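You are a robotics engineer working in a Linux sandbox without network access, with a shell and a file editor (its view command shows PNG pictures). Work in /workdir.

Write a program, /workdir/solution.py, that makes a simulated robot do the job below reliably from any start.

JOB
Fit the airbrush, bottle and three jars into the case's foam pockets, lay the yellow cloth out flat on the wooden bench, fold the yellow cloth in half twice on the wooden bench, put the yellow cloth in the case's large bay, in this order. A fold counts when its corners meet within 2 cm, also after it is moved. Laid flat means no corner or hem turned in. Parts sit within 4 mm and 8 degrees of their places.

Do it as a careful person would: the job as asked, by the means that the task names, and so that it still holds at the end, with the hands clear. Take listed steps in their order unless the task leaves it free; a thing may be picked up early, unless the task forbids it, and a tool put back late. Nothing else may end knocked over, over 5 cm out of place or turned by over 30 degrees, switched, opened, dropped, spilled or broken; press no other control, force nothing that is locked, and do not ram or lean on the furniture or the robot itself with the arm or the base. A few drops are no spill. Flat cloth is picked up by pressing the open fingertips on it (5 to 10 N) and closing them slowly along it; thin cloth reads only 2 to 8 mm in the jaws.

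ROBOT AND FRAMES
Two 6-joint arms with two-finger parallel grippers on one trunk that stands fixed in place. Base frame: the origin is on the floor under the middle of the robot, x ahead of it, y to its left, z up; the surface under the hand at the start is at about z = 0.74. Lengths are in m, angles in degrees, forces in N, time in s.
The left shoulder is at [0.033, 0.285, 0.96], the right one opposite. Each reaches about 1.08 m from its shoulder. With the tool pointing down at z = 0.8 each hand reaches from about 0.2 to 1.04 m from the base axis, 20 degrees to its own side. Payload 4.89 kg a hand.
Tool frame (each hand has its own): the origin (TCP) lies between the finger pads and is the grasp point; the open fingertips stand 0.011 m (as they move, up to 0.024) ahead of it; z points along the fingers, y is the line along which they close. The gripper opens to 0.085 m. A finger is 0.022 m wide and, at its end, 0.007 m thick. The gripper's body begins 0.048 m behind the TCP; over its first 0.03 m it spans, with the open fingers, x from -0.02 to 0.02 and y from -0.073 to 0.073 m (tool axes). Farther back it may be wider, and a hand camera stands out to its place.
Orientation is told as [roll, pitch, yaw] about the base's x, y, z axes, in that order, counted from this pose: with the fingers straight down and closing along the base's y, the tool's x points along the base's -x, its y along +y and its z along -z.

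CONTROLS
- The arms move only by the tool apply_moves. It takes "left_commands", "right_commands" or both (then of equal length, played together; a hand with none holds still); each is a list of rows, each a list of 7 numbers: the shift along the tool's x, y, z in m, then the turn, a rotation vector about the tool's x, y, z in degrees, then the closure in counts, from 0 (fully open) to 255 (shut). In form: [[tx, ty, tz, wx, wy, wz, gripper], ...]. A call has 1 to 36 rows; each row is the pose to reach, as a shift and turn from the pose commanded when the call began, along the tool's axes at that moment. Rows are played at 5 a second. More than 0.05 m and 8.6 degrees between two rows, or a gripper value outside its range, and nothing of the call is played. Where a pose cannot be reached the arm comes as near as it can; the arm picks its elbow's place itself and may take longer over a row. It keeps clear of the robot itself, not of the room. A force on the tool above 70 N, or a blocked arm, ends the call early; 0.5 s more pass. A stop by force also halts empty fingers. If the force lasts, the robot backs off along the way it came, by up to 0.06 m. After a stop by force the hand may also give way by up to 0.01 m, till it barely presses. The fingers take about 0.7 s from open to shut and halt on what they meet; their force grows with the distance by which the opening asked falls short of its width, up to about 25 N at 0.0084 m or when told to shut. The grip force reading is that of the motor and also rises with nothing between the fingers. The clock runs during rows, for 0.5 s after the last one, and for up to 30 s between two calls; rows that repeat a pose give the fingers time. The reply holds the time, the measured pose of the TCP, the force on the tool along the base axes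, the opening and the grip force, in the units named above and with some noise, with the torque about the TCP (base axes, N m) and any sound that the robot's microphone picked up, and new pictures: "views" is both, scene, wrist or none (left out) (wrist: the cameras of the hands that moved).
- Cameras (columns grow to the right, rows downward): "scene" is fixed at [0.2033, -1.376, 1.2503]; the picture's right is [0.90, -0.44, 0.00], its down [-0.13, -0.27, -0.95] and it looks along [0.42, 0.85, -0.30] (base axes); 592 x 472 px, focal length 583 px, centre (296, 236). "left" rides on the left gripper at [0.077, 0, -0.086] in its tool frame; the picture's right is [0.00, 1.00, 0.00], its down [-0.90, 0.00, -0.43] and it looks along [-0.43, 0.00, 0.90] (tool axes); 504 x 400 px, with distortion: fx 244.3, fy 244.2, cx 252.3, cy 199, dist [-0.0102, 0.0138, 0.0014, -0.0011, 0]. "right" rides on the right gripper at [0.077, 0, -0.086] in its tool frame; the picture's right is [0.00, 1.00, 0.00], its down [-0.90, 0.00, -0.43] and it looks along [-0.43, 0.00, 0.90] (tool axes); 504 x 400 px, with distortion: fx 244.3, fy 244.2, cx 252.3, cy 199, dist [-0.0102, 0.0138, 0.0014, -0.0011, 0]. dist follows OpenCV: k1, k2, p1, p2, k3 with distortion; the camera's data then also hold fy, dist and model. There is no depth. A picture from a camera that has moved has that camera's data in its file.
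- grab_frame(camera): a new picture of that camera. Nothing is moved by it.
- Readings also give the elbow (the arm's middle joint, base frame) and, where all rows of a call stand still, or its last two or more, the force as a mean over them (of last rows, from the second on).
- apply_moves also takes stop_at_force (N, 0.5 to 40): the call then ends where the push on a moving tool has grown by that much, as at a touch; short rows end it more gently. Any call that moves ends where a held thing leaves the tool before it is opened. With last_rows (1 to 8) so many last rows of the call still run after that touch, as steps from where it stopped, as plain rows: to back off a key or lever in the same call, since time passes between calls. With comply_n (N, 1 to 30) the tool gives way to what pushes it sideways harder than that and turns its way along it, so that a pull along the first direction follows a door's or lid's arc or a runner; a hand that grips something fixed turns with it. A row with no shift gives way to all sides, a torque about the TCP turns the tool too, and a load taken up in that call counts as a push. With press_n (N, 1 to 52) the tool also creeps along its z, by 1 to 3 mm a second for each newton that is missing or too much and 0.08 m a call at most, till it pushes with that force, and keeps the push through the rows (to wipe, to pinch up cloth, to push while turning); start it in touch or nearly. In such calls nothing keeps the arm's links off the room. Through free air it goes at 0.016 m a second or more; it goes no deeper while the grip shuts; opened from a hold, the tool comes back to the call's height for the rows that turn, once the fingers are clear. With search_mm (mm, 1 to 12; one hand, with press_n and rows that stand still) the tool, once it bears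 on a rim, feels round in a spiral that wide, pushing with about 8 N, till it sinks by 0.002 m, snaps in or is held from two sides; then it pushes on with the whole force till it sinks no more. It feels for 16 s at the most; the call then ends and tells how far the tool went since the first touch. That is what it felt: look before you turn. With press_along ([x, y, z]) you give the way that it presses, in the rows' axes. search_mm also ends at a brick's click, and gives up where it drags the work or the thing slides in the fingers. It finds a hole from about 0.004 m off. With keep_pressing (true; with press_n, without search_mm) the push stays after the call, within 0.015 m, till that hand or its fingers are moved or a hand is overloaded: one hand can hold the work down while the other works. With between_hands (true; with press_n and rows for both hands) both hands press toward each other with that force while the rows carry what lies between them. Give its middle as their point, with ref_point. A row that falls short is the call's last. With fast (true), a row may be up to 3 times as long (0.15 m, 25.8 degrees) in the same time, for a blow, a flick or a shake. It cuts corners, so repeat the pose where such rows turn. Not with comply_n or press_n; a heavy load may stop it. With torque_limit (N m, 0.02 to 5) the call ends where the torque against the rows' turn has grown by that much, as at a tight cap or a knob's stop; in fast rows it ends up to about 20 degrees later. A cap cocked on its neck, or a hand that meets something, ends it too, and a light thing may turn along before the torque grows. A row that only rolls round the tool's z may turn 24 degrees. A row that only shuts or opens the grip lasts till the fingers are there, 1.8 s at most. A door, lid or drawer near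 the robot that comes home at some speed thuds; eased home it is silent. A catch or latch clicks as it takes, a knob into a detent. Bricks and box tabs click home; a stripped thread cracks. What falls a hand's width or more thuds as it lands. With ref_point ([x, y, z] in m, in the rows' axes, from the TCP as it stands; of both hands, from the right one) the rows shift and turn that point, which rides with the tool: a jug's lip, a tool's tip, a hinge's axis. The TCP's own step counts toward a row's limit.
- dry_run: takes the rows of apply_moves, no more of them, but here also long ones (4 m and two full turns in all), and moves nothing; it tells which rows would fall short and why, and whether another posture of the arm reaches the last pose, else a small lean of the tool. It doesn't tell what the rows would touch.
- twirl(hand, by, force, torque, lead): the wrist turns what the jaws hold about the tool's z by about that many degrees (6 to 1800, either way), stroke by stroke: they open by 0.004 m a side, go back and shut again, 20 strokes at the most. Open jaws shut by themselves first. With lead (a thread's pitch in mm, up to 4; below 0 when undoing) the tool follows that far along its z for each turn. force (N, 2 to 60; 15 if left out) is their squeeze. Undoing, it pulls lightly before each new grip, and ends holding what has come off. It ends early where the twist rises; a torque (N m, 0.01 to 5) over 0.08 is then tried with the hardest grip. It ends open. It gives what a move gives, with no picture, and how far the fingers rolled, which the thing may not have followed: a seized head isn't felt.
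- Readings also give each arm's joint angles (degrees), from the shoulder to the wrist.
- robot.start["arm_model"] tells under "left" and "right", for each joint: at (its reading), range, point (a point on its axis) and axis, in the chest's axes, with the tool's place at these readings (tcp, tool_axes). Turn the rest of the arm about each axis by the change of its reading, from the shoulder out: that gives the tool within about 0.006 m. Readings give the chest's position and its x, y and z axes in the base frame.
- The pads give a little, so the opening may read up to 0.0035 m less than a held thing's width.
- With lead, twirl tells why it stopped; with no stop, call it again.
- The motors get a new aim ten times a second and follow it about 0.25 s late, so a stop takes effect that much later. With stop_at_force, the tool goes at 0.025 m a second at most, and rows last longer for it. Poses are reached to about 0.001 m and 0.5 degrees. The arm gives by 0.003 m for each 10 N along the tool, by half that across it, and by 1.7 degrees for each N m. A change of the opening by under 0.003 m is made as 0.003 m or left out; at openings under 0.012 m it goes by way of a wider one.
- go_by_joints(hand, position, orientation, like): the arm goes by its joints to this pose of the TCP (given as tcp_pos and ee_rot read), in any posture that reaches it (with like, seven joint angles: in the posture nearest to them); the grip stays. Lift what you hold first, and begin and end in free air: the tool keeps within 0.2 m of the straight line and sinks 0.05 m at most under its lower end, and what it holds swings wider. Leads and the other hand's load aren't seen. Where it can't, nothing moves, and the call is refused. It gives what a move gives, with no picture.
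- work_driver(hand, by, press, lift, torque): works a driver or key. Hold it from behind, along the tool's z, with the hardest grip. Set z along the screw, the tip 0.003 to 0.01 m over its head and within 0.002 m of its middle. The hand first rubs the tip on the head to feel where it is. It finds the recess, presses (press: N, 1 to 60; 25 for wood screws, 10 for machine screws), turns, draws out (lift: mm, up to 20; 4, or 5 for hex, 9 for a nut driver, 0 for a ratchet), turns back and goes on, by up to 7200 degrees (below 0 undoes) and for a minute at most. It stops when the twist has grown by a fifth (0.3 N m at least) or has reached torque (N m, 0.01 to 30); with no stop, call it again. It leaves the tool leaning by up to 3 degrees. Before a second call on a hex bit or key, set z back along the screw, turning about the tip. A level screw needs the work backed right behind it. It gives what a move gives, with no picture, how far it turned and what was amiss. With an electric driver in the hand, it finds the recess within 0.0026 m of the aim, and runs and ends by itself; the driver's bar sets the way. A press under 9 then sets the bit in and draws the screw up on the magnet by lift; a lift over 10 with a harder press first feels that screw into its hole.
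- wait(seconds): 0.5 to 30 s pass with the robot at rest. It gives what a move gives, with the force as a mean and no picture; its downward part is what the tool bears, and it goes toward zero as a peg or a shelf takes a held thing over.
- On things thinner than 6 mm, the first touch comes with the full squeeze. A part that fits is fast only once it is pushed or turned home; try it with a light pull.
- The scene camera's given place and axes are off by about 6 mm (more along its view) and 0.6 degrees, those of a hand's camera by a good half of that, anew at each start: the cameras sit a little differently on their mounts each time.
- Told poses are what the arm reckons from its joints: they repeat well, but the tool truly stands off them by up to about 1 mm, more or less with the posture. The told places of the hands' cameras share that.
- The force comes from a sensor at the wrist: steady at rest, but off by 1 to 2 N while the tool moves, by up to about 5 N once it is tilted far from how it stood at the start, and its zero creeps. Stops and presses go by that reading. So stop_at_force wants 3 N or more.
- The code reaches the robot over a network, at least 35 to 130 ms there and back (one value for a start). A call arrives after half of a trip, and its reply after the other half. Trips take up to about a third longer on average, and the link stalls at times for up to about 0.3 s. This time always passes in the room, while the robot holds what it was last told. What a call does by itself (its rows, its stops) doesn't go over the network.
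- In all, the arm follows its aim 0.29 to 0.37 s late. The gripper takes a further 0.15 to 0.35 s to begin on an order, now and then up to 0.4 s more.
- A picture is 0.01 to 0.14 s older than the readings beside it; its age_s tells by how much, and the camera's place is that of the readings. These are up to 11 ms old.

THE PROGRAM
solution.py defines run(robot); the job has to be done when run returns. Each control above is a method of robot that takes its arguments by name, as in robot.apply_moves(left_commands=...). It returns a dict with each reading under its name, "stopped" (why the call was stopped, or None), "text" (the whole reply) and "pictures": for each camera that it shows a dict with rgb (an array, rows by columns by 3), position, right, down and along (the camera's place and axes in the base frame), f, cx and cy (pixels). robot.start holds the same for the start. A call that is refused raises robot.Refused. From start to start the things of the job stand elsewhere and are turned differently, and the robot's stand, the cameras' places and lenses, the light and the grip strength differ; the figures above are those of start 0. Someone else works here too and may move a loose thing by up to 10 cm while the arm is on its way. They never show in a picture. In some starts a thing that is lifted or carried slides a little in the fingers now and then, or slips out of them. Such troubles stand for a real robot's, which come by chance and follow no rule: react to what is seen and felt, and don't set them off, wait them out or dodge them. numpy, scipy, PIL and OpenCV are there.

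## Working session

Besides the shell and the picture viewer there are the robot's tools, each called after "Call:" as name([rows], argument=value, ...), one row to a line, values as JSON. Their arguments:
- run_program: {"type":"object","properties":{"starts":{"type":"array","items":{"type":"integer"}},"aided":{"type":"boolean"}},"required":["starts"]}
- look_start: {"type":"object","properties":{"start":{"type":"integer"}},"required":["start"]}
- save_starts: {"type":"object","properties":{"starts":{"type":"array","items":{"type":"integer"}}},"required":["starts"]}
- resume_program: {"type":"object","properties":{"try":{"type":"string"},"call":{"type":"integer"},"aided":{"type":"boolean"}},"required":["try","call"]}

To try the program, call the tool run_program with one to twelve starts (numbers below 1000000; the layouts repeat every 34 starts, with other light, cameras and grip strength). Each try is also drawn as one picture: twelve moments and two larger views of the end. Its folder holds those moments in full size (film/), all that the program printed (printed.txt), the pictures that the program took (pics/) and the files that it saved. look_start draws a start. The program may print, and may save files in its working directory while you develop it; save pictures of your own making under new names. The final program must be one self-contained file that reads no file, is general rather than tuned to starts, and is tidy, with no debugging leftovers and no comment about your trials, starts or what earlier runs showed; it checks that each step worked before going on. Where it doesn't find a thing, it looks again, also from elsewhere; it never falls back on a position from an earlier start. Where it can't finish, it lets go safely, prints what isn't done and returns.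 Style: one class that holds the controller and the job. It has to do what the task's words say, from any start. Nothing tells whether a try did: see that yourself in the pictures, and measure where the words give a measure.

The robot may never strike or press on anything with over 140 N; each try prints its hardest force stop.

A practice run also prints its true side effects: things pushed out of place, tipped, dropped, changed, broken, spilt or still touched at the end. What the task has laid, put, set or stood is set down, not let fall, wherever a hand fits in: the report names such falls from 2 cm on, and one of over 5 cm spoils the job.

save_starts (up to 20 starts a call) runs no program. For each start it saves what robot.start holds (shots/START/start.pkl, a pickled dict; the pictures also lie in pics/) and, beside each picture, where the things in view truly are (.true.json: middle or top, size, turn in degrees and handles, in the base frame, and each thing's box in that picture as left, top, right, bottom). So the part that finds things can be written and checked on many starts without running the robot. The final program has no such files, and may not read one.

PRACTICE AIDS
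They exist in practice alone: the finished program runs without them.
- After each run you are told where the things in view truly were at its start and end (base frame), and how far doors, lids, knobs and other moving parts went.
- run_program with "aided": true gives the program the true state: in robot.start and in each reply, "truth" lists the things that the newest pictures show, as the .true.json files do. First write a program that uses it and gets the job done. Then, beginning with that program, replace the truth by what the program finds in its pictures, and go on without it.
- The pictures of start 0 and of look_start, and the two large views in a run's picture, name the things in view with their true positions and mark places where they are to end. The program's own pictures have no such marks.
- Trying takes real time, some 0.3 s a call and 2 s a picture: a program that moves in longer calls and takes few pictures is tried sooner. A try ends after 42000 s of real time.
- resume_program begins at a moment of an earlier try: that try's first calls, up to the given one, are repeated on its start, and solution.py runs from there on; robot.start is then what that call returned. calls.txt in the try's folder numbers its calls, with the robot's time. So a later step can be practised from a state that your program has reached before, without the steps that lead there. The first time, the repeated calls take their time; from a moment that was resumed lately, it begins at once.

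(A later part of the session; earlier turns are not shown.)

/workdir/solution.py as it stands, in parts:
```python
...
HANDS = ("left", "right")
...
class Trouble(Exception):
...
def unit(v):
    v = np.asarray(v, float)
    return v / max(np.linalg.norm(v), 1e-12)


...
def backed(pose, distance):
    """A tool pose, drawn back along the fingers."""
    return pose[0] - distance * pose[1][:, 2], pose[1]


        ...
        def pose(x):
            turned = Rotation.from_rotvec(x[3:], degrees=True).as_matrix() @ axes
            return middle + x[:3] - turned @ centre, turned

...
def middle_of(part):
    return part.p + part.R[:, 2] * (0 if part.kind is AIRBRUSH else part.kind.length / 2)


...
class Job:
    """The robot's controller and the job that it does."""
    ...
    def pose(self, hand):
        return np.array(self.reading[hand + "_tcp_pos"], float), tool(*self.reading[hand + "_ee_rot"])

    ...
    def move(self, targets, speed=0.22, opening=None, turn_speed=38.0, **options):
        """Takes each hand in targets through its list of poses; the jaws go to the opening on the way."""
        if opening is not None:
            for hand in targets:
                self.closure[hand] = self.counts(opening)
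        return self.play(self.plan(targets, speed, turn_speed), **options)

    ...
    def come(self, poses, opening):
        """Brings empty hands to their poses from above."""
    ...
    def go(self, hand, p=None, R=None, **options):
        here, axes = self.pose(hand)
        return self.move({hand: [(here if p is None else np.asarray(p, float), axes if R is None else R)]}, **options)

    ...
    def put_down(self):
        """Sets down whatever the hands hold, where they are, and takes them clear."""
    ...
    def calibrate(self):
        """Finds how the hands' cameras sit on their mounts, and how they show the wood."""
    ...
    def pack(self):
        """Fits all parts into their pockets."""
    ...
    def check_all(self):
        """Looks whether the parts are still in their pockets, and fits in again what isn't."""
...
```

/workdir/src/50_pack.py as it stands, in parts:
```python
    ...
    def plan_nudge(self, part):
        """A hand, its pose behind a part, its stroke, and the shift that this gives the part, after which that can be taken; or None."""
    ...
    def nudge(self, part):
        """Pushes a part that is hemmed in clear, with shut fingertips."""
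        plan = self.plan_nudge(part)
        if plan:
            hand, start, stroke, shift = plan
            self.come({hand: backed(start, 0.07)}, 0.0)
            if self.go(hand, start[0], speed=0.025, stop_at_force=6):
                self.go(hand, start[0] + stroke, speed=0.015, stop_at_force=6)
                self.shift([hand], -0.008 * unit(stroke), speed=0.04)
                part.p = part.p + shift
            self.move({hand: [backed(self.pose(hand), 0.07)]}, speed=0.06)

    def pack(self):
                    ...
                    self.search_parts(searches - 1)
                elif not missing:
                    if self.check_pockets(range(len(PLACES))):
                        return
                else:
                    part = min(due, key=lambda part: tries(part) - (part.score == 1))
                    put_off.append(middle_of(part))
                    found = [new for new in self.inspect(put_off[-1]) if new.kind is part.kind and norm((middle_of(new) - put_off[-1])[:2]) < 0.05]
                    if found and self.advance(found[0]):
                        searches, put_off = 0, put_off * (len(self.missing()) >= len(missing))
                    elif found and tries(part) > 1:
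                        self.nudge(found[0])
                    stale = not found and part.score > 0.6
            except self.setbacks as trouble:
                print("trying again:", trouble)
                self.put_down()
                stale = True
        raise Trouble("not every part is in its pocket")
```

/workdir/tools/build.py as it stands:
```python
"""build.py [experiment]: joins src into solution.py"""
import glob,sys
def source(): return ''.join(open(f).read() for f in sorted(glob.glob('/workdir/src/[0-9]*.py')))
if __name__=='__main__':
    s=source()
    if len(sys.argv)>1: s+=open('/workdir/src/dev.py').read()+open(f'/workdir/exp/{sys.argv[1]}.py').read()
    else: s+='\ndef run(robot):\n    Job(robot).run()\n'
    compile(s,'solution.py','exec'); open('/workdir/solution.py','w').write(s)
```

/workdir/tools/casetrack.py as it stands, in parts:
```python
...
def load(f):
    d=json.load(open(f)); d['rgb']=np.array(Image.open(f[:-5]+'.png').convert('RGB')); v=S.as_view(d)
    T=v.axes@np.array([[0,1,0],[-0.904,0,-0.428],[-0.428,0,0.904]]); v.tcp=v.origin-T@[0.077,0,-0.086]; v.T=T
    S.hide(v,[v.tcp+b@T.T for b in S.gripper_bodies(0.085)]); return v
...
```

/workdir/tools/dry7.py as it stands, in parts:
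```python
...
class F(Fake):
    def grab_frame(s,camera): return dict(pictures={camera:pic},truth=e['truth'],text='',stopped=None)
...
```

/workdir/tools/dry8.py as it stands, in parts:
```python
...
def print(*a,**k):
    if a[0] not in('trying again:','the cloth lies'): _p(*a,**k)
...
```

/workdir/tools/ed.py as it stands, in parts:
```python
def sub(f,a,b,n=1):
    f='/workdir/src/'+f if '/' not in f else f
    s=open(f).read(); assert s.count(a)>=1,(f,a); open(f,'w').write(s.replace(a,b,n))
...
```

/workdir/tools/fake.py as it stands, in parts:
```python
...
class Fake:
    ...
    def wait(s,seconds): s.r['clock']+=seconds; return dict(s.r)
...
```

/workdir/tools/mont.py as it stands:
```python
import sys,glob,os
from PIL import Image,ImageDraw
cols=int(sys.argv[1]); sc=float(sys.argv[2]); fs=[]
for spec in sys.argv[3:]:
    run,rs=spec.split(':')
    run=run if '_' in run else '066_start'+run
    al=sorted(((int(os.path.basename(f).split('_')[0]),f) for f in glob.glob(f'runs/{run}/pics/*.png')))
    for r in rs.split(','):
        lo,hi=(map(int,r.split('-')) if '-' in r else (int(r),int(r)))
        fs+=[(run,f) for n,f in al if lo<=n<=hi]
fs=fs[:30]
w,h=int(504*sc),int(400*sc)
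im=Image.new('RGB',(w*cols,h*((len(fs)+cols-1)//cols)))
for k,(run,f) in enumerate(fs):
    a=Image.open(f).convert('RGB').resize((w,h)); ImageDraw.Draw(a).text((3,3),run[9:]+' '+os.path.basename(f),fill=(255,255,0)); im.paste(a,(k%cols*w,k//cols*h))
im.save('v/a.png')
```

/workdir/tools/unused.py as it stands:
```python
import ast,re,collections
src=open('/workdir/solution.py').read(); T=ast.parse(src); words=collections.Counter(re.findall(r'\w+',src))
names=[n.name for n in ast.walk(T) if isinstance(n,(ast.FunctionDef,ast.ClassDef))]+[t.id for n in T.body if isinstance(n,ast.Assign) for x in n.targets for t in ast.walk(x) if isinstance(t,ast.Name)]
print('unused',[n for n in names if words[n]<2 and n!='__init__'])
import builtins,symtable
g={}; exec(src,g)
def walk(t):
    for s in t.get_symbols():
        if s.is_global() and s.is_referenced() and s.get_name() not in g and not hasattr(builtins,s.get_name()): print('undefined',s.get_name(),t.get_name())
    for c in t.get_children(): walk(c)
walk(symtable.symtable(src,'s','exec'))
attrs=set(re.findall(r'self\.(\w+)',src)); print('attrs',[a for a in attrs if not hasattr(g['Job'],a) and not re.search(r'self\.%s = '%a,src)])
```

```bash
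cd /workdir; grep -n "def calibrate" -A20 src/*.py | cut -d- -f3- | cut -c1-190; ls runs/069_start179 | head -20; ls -t /tmp/*.py | head -14; grep -n "def run" -A30 runs/069_start179/solution.py 2>/dev/null | tail -32; grep -n "def measure_arm" -A8 src/20_arm.py | cut -c1-190
```

```text
src/40_look.py:26:    def calibrate(self):
        """Finds how the hands' cameras sit on their mounts, and how they show the wood."""
        told = [in_tool_axes(as_view(self.robot.start["pictures"][hand]), self.pose(hand)) for hand in HANDS]
        views = self.sweep(SURVEY_STOPS[:0:-1], SURVEY_HEIGHT)
        for k, hand in enumerate(HANDS):
            self.mount[hand] = mount_error([told[k]] + [Record(**{**vars(told[k]), "rgb": view.rgb}) for view in views[k::2]])[0]
            self.wood[hand] = wood_colour(views[k::2], self.top)
        self.wood["scene"] = wood_colour([self.look("scene")], self.top)

    def survey(self):
        """Maps the bench and the larger things on it; gives the views."""
        views = self.sweep(SURVEY_STOPS, SURVEY_HEIGHT)
        self.bench = find_bench(views, self.top)
        grid = self.bench.grid
        wood = np.nan_to_num(from_above(views, lambda view: tinted(view, "wood"), self.top, grid)) > 0.55
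        self.bench.bare = MAP_STEP * ndimage.distance_transform_edt(np.pad(closed(wood, 1), 1))[1:-1, 1:-1]
        self.heap = find_heap(views, yellow, self.top, 0.075, grid)
        found = {"board": find_board(views, self.top, grid),
                 "shirt": find_heap(views, lambda view: tinted(view, "teal"), self.top, 0.052, grid)}
        self.boxes.update({name: box for name, box in found.items() if box})
        self.cloth_at = at_height(self.heap.middle, self.top) if self.heap else None
calls.txt
film
film.png
pics
printed.txt
solution.py
/tmp/e6.py
/tmp/shp.py
/tmp/story.py
/tmp/e5.py
/tmp/r312.py
/tmp/fin2.py
/tmp/e4.py
/tmp/r318c.py
/tmp/e3.py
/tmp/r318b.py
/tmp/r318.py
/tmp/fin.py
/tmp/e2.py
/tmp/e1.py
2549-                steps.pop(0)
2550-        except self.setbacks as trouble:
2551-            print(f"stopped, since {trouble}; not done:", ", ".join(name for name, _ in steps))
2552-        self.put_down()
2553-        self.travel(self.others_parked({}), brisk=True)
2554-
2555-
2556-class Proxy:
2557-    def __init__(s, robot):
2558-        s.r = robot; s.Refused = robot.Refused
2559-        s.start = {**robot.wait(seconds=0.5), "arm_model": {'left': {'at': [-9.15, 9.93, 0.0, 94.16, 104.19, 90.02, -9.17], 'range': [[-170.0, 170.0], [-95.0, 112.0], [0.0, 0.0], [2.0, 164.0], [-66.0, 273.0], [-170.0, 170.0], [-175.0, 175.0]], 'point': [[0.06, 0.42, 0.0], [0.0819, 0.2838, 0.0], [0.0819, 0.2838, 0.0], [0.1335, 0.4247, 0.4186], [0.5088, 0.4852, 0.3231], [0.529, 0.3598, 0.3231], [0.6279, 0.3758, 0.2233]], 'axis': [[0.0, 0.0, -1.0], [-0.159, 0.9873, 0.0], [0.0, 0.0, 0.0], [-0.159, 0.9873, 0.0], [0.159, -0.9873, 0.0], [0.9873, 0.159, 0.0016], [-0.0015, -0.0007, 1.0]], 'slides': [False, False, False, False, False, False, False], 'tcp': [0.6281, 0.3759, 0.0813], 'tool_axes':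 [[-1.0, 0.0003, -0.0015], [0.0003, 1.0, 0.0007], [0.0015, 0.0007, -1.0]]}, 'right': {'at': [16.24, 7.51, 0.0, 92.43, 100.03, 89.97, 16.27], 'range': [[-170.0, 170.0], [-95.0, 112.0], [0.0, 0.0], [2.0, 164.0], [-66.0, 273.0], [-170.0, 170.0], [-175.0, 175.0]], 'point': [[0.06, -0.42, 0.0], [0.0214, -0.2875, 0.0], [0.0214, -0.2875, 0.0], [0.1114, -0.3977, 0.4214], [0.4821, -0.2898, 0.3537], [0.4466, -0.1678, 0.3537], [0.5427, -0.1398, 0.2538]], 'axis': [[0.0, 0.0, 1.0], [-0.2797, 0.9601, 0.0], [0.0, 0.0, 0.0], [-0.2797, 0.9601, 0.0], [0.2797, -0.9601, 0.0], [-0.9601, -0.2797, -0.0014], [0.0012, 0.0009, -1.0]], 'slides': [False, False, False, False, False, False, False], 'tcp': [0.5429, -0.1396, 0.1117], 'tool_axes': [[-1.0, 0.0005, -0.0012], [0.0005, 1.0, 0.0009], [0.0012, 0.0009, -1.0]]}}, "chest position": [0.0, -0.0001, 0.9598]}
2560-        s.start["pictures"] = {c: robot.grab_frame(camera=c)["pictures"][c] for c in HANDS}
2561-    def __getattr__(s, k): return getattr(s.r, k)
2562-class Done(Exception): pass
2563-class Test(Job):
2564-    loud = False
2565-    def play(s, poses, closures=None, **o):
2566-        ok = super().play(poses, closures, **o); r = s.reading
2567-        if s.loud or not ok:
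2568-            print(round(r["clock"]), ok, r["stopped"], sys._getframe(2).f_code.co_name, [(h[0], r[h + "_tcp_pos"], r[h + "_gripper_width"], r[h + "_ft_force"]) for h in poses])
2569-            if s.loud and o.get("stop_at_force") and len(s.seen_at) < 1: s.seen_at.append(1); [s.robot.grab_frame(camera=c) for c in HANDS + ("scene",)]
2570-        return ok
2571-    seen_at = []
2572-    def hand_over(s, grip):
2573-        s.loud = True
--
2582:def run(robot):
2583-    j = Test(Proxy(robot)); j.calibrate()
2584-    try:
2585-        j.search_parts(0); print([(p.kind.name, middle_of(p).round(3)) for p in j.parts]); j.search_parts = lambda n, f=j.search_parts: f(n + 1)
2586-        j.pack()
2587-    except Done: pass
3:    def measure_arm(self, hand):
4-        model = self.robot.start["arm_model"][hand]
5-        chest = np.array(self.robot.start["chest position"])
6-        real = [0, 1, 3, 4, 5, 6]
7-        point = np.array(model["point"])[real] + chest
8-        axis = np.array(model["axis"])[real]
9-        tcp, axes = np.array(model["tcp"]) + chest, np.array(model["tool_axes"]).T
10-        across = unit(axis[1] * [1, 1, 0])
11-        ahead = np.cross(across, UP)
```

```bash
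cd /workdir; python3 tools/build.py; cp solution.py final_v3.py; cat > /tmp/mk318.py <<'EOF'
import pickle,sys
sys.path.insert(0,'tools'); import build
st=pickle.load(open('shots/318/start.pkl','rb'))
s=build.source()+f'''
import time, sys
class Done(Exception): pass
class Proxy:
    def __init__(s, robot):
        s.r = robot; s.Refused = robot.Refused; s.t0 = time.time()
        s.start = {{**robot.wait(seconds=0.5), "arm_model": {st["arm_model"]!r}, "chest position": {list(map(float,st["chest position"]))!r}}}
        s.start["pictures"] = {{c: robot.grab_frame(camera=c)["pictures"][c] for c in HANDS}}
    def __getattr__(s, k):
        if time.time() - s.t0 > 660: raise Done
        return getattr(s.r, k)
class Test(Job):
    def nudge(s, part):
        p = middle_of(part).round(3); super().nudge(part); print(round(s.reading["clock"]), "nudge", p, middle_of(part).round(3))
    def advance(s, part):
        ok = super().advance(part); print(round(s.reading["clock"]), "advance", middle_of(part).round(3), ok, sorted(s.packed)); return ok
def run(robot):
    j = Test(Proxy(robot))
    try:
        j.calibrate(); j.pack(); print("packed"); j.check_all(); print("checked")
    except (Done, Trouble) as e: print("ended", repr(e))
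    print("real", round(time.time() - j.robot.t0))
'''
open('solution.py','w').write(s); compile(s,'s','exec')
EOF
python3 /tmp/mk318.py
```

```text
(no output)
```

Call:
resume_program(try="070_start318", call=265, aided=false)

```text
start 318: the program ran to its end; ended at 837 s after 341 calls; force stops 0; side effects: none; picture: runs/072_start318/film.png
truly, at the start (base frame, m): airbrush case middle [0.681, -0.431, 0.755], turned -158.0 degrees; airbrush middle [0.538, 0.312, 0.755], turned -79.0 degrees; mixing jar middle [0.636, 0.482, 0.756], turned -173.0 degrees; mixing jar middle [0.573, 0.471, 0.756], turned -171.0 degrees; mixing jar middle [0.735, 0.217, 0.763], turned 26.0 degrees; cleaner bottle middle [0.702, 0.351, 0.79], turned -102.0 degrees; yellow cloth middle [0.691, 0.009, 0.765], its own corners [[0.661, -0.017, 0.744], [0.746, -0.104, 0.741], [0.694, 0.101, 0.775], [0.652, 0.119, 0.741]], 21% lying open; wooden bench top [0.845, -0.005, 0.74], turned -90.0 degrees; case's large bay top [0.705, -0.492, 0.744], turned -158.0 degrees; airbrush board middle [0.603, 0.325, 0.744], turned -79.0 degrees
truly, at the end (base frame, m): airbrush case middle [0.678, -0.434, 0.755], turned -159.0 degrees; airbrush middle [0.636, -0.311, 0.759], turned -160.0 degrees; mixing jar middle [0.636, 0.482, 0.756], turned -174.0 degrees; mixing jar middle [0.6, 0.497, 0.756], turned 167.0 degrees; mixing jar middle [0.633, -0.381, 0.775], turned -162.0 degrees; cleaner bottle middle [0.575, -0.4, 0.794], turned 69.0 degrees; yellow cloth middle [0.691, 0.009, 0.765], its own corners [[0.661, -0.017, 0.744], [0.746, -0.104, 0.741], [0.694, 0.101, 0.775], [0.652, 0.119, 0.741]], 21% lying open; wooden bench top [0.845, -0.005, 0.74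], turned -90.0 degrees; case's large bay top [0.701, -0.495, 0.744], turned -159.0 degrees; airbrush board middle [0.603, 0.325, 0.744], turned -79.0 degrees; teal club t-shirt middle [0.947, 0.382, 0.784], its own corners (two of the hem, then the upper outer ends) [[0.853, 0.374, 0.743], [0.958, 0.401, 0.742], [0.866, 0.254, 0.752], [0.878, 0.442, 0.741]], the middle of its top edge [1.057, 0.351, 0.744], 12% lying open
nce [0.636 0.481 0.756] False [0, 1, 2]
615 nudge [0.636 0.481 0.756] [0.636 0.481 0.756]
624 advance [0.636 0.482 0.756] False [0, 1, 2]
624 nudge [0.636 0.482 0.756] [0.636 0.482 0.756]
634 advance [0.635 0.482 0.756] False [0, 1, 2]
634 nudge [0.635 0.482 0.756] [0.635 0.482 0.756]
643 advance [0.636 0.482 0.756] False [0, 1, 2]
643 nudge [0.636 0.482 0.756] [0.636 0.482 0.756]
652 advance [0.635 0.481 0.756] False [0, 1, 2]
652 nudge [0.635 0.481 0.756] [0.635 0.481 0.756]
661 advance [0.635 0.482 0.756] False [0, 1, 2]
661 nudge [0.635 0.482 0.756] [0.635 0.482 0.756]
671 advance [0.636 0.481 0.756] False [0, 1, 2]
671 nudge [0.636 0.481 0.756] [0.636 0.481 0.756]
680 advance [0.636 0.481 0.756] False [0, 1, 2]
680 nudge [0.636 0.481 0.756] [0.636 0.481 0.756]
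690 advance [0.635 0.481 0.756] False [0, 1, 2]
690 nudge [0.635 0.481 0.756] [0.635 0.481 0.756]
699 advance [0.636 0.481 0.756] False [0, 1, 2]
699 nudge [0.636 0.481 0.756] [0.636 0.481 0.756]
708 advance [0.635 0.482 0.756] False [0, 1, 2]
708 nudge [0.635 0.482 0.756] [0.635 0.482 0.756]
717 advance [0.636 0.482 0.756] False [0, 1, 2]
717 nudge [0.636 0.482 0.756] [0.636 0.482 0.756]
726 advance [0.635 0.481 0.756] False [0, 1, 2]
726 nudge [0.635 0.481 0.756] [0.635 0.481 0.756]
736 advance [0.636 0.482 0.756] False [0, 1, 2]
736 nudge [0.636 0.482 0.756] [0.636 0.482 0.756]
745 advance [0.636 0.481 0.756] False [0, 1, 2]
745 nudge [0.636 0.481 0.756] [0.636 0.481 0.756]
754 advance [0.636 0.481 0.756] False [0, 1, 2]
754 nudge [0.636 0.481 0.756] [0.636 0.481 0.756]
763 advance [0.635 0.481 0.756] False [0, 1, 2]
763 nudge [0.635 0.481 0.756] [0.635 0.481 0.756]
772 advance [0.636 0.481 0.756] False [0, 1, 2]
772 nudge [0.636 0.481 0.756] [0.636 0.481 0.756]
782 advance [0.635 0.481 0.756] False [0, 1, 2]
782 nudge [0.635 0.481 0.756] [0.635 0.481 0.756]
791 advance [0.635 0.481 0.756] False [0, 1, 2]
791 nudge [0.635 0.481 0.756] [0.635 0.481 0.756]
800 advance [0.635 0.482 0.756] False [0, 1, 2]
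800 nudge [0.635 0.482 0.756] [0.635 0.482 0.756]
809 advance [0.635 0.481 0.756] False [0, 1, 2]
809 nudge [0.635 0.481 0.756] [0.635 0.481 0.756]
818 advance [0.635 0.481 0.756] False [0, 1, 2]
818 nudge [0.635 0.481 0.756] [0.635 0.481 0.756]
827 advance [0.635 0.481 0.756] False [0, 1, 2]
827 nudge [0.635 0.481 0.756] [0.635 0.481 0.756]
837 advance [0.635 0.481 0.756] False [0, 1, 2]
837 nudge [0.635 0.481 0.756] [0.635 0.481 0.756]
ended Trouble('not every part is in its pocket')
real 345
```

```bash
cd /workdir; cat > /tmp/e7.py <<'EOF'
exec(open('tools/ed.py').read())
f='src/50_pack.py'
sub(f,'''                    if found and self.advance(found[0]):
''','''                    if any(map(self.advance, found)):
''',1)
sub(f,'''                    elif found and tries(part) > 1:
                        self.nudge(found[0])
''','''                    elif tries(part) > 1:
                        any(map(self.nudge, found))
''',1)
sub(f,'''        """Pushes a part that is hemmed in clear, with shut fingertips."""
        plan = self.plan_nudge(part)
        if plan:
            hand, start, stroke, shift = plan
            self.come({hand: backed(start, 0.07)}, 0.0)
            if self.go(hand, start[0], speed=0.025, stop_at_force=6):
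                self.go(hand, start[0] + stroke, speed=0.015, stop_at_force=6)
                self.shift([hand], -0.008 * unit(stroke), speed=0.04)
                part.p = part.p + shift
            self.move({hand: [backed(self.pose(hand), 0.07)]}, speed=0.06)
''','''        """Pushes a part that is hemmed in clear, with shut fingertips; False where there is no way to."""
        plan = self.plan_nudge(part)
        if not plan:
            return False
        hand, start, stroke, shift = plan
        self.come({hand: backed(start, 0.07)}, 0.0)
        if self.go(hand, start[0], speed=0.025, stop_at_force=6):
            self.go(hand, start[0] + stroke, speed=0.015, stop_at_force=6)
            self.shift([hand], -0.008 * unit(stroke), speed=0.04)
            part.p = part.p + shift
        self.move({hand: [backed(self.pose(hand), 0.07)]}, speed=0.06)
        return True
''',1)
sub(f,'''                    elif tries(part) > 1:
                        any(map(self.nudge, found))
''','''                    elif tries(part) > 1 and any(map(self.nudge, found)):
                        put_off = []
''',1)
EOF
python3 /tmp/e7.py; python3 tools/build.py; cp solution.py final_v3.py; sed -i 's/super().nudge(part); print(round(s.reading\["clock"\]), "nudge", p, middle_of(part).round(3))/ok = super().nudge(part); print(round(s.reading["clock"]), "nudge", p, middle_of(part).round(3), ok); return ok/; s/> 660/> 480/' /tmp/mk318.py; python3 /tmp/mk318.py; grep -n "nudge" solution.py | cut -c1-200
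```

```text
1663:    def plan_nudge(self, part):
1686:    def nudge(self, part):
1688:        plan = self.plan_nudge(part)
1722:                    elif tries(part) > 1 and any(map(self.nudge, found)):
2634:    def nudge(s, part):
2635:        p = middle_of(part).round(3); ok = super().nudge(part); print(round(s.reading["clock"]), "nudge", p, middle_of(part).round(3), ok); return ok
```

Call:
resume_program(try="070_start318", call=265, aided=false)

```text
start 318: the program ran to its end; ended at 955 s after 288 calls; force stops 0; side effects: air jar is still touched; picture: runs/073_start318/film.png
truly, at the start (base frame, m): airbrush case middle [0.681, -0.431, 0.755], turned -158.0 degrees; airbrush middle [0.538, 0.312, 0.755], turned -79.0 degrees; mixing jar middle [0.636, 0.482, 0.756], turned -173.0 degrees; mixing jar middle [0.573, 0.471, 0.756], turned -171.0 degrees; mixing jar middle [0.735, 0.217, 0.763], turned 26.0 degrees; cleaner bottle middle [0.702, 0.351, 0.79], turned -102.0 degrees; yellow cloth middle [0.691, 0.009, 0.765], its own corners [[0.661, -0.017, 0.744], [0.746, -0.104, 0.741], [0.694, 0.101, 0.775], [0.652, 0.119, 0.741]], 21% lying open; wooden bench top [0.845, -0.005, 0.74], turned -90.0 degrees; case's large bay top [0.705, -0.492, 0.744], turned -158.0 degrees; airbrush board middle [0.603, 0.325, 0.744], turned -79.0 degrees
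truly, at the end (base frame, m): airbrush case middle [0.678, -0.433, 0.755], turned -159.0 degrees; airbrush middle [0.636, -0.31, 0.759], turned -160.0 degrees; mixing jar middle [0.684, -0.359, 0.775], turned 39.0 degrees; mixing jar middle [0.541, 0.011, 0.763], turned 131.0 degrees; mixing jar middle [0.633, -0.38, 0.775], turned -162.0 degrees; cleaner bottle middle [0.575, -0.4, 0.794], turned 69.0 degrees; yellow cloth middle [0.689, 0.006, 0.762], its own corners [[0.66, -0.016, 0.741], [0.737, -0.115, 0.741], [0.694, 0.101, 0.775], [0.652, 0.119, 0.741]], 22% lying open; wooden bench top [0.845, -0.005, 0.74], turned -90.0 degrees; case's large bay top [0.701, -0.494, 0.744], turned -159.0 degrees; airbrush board middle [0.603, 0.325, 0.744], turned -79.0 degrees
486 advance [0.636 0.482 0.756] False [0, 1, 2]
486 advance [0.599 0.498 0.756] False [0, 1, 2]
495 advance [0.636 0.482 0.756] False [0, 1, 2]
495 advance [0.599 0.498 0.756] False [0, 1, 2]
504 advance [0.635 0.481 0.756] False [0, 1, 2]
504 advance [0.599 0.497 0.756] False [0, 1, 2]
504 nudge [0.635 0.481 0.756] [0.635 0.481 0.756] False
524 nudge [0.599 0.497 0.756] [0.606 0.527 0.756] True
571 advance [0.635 0.481 0.756] True [0, 1, 2]
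614 advance [ 0.538 -0.011  0.756] True [0, 1, 2]
668 advance [0.54  0.011 0.763] True [0, 1, 2, 3]
711 advance [0.608 0.529 0.756] True [0, 1, 2, 3]
trying again: the jar was lost on the way
808 advance [ 0.626 -0.066  0.756] True [0, 1, 2, 3]
trying again: the jar couldn't be put where it was to go
ended Done()
real 481
```

```bash
cd /workdir; python3 tools/build.py; rm -f v/a.png; ls runs/073_start318/pics/*.png | xargs -n1 basename | sort -n | tail -30 | sed 's/.png//' | tr '\n' ' '; L=$(ls runs/073_start318/pics/*.png | xargs -n1 basename | sort -n | tail -20 | cut -d_ -f1 | sed 's/^0*//' | tr '\n' ',' | sed 's/,$//'); python3 tools/mont.py 5 0.7 073_start318:$L
```

```text
463_left 470_left 480_right 483_right 488_right 498_left 500_right 503_left 505_right 508_left 510_right 514_right 517_right 523_left 529_left 539_right 542_right 548_right 554_right 561_right 567_right 578_left 580_right 583_left 585_right 588_left 590_right 594_left 597_left 602_right 
```

View /workdir/v/a.png

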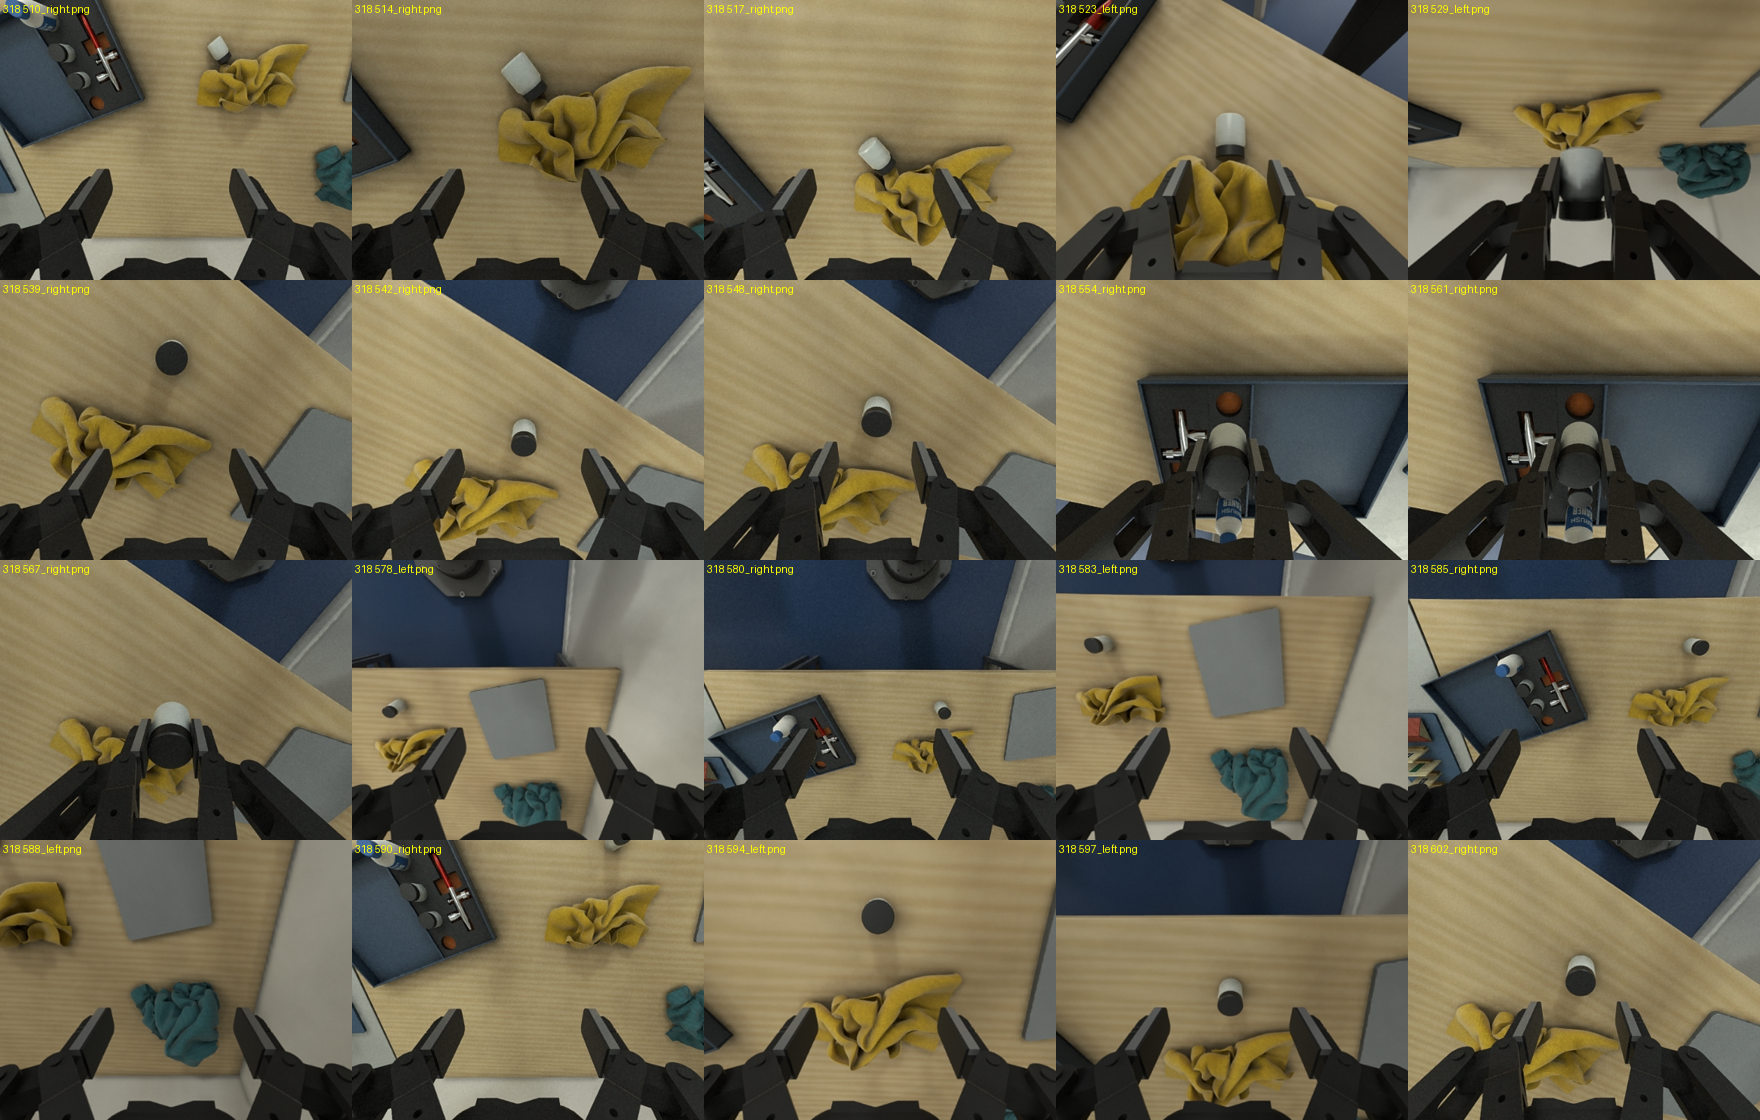

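```bash
cd /workdir; ls -ld --time-style=+%d.%H:%M runs/* | awk '{print $6,substr($7,6,3)}' | sort | uniq -c | tail -16; grep -H -E "^(stowed|packed) " runs/06[0-5]*/printed.txt | tail -44 | sed 's#runs/##; s#/printed.txt##' | awk '{printf "%s %s %s | ", $1,$2,$3} END{print ""}'; ls -l --time-style=+%d.%H:%M runs/06[0-5]*/solution.py runs/070_start30[03]/*.txt 2>/dev/null | awk '{print $6,$7}' | tail -5; ls -lt --time-style=+%d.%H:%M exp | head -8; nproc
```

```text
      1 03.00:12 066
      1 03.01:58 066
      1 03.02:07 066
      1 03.03:35 069
      1 03.04:19 070
      1 03.04:34 070
      1 03.04:36 070
      1 03.04:41 070
      1 03.04:44 070
      1 03.04:45 070
      1 03.04:51 070
      1 03.05:51 070
      1 03.07:28 070
      1 03.07:39 070
      1 03.08:03 072
      1 03.08:12 073
065_start137:packed 670 845 | 065_start137:stowed 1688 3583 | 065_start139:packed 670 939 | 065_start142:packed 469 584 | 065_start145:packed 712 1003 | 065_start146:packed 1050 1337 | 065_start146:stowed 3490 8323 | 065_start148:packed 642 688 | 065_start148:stowed 3314 8717 | 065_start150:packed 536 601 | 065_start150:stowed 2224 5684 | 065_start152:packed 506 602 | 065_start152:stowed 2151 5393 | 065_start154:packed 303 349 | 065_start154:stowed 1163 2791 | 065_start155:packed 657 712 | 065_start158:packed 922 1143 | 065_start158:stowed 1874 3932 | 065_start159:packed 537 609 | 
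02.17:36 runs/065_start159/solution.py
01.00:00 runs/070_start300/calls.txt
03.04:41 runs/070_start300/printed.txt
01.00:00 runs/070_start303/calls.txt
03.07:26 runs/070_start303/printed.txt
total 120
-rw-r--r-- 1 agent agent  1589 02.17:33 c8.py
-rw-r--r-- 1 agent agent    58 02.17:22 r8.py
-rw-r--r-- 1 agent agent     0 02.07:13 q117.txt
-rw-r--r-- 1 agent agent  6675 02.07:13 r7.py
-rw-r--r-- 1 agent agent     0 02.06:52 q119.txt
-rw-r--r-- 1 agent agent   400 02.02:40 queue.txt
-rw-r--r-- 1 agent agent  8326 02.01:43 r6.py
2
```

```bash
cd /workdir; python3 tools/build.py; cmp solution.py final_v3.py && echo same; ls runs | grep -c -E "start4(09|1[0-9]|2[0-2])$"; timeout 60 python3 tools/unused.py | head -1; timeout 60 python3 tools/dry2.py 2 | cut -c1-150; python3 - <<'EOF'
import sys
sys.path.insert(0,'tools'); import build
s=build.source()+'''
import time
class TimeUp(Exception): pass
class Timed:
    def __init__(s, robot): s.r, s.start, s.Refused, s.end = robot, robot.start, robot.Refused, time.time() + 5400
    def __getattr__(s, k):
        if time.time() > s.end:
            s.end += 120
            raise TimeUp
        return getattr(s.r, k)
def run(robot):
    job = Job(Timed(robot))
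    try: job.run()
    except TimeUp:
        print("CUT SHORT by the practice time limit; the job is not done")
        job.put_down()
'''
compile(s,'s','exec'); open('solution.py','w').write(s)
EOF
```

```text
same
0
unused []
2 395 cpu 10 open2:0/0 63|spre2:-180/-52 16|draw1|free 14|fold2:-90/0 15|pat|turn 0|stow('r',90,-4)|apex r-40/0 []
```

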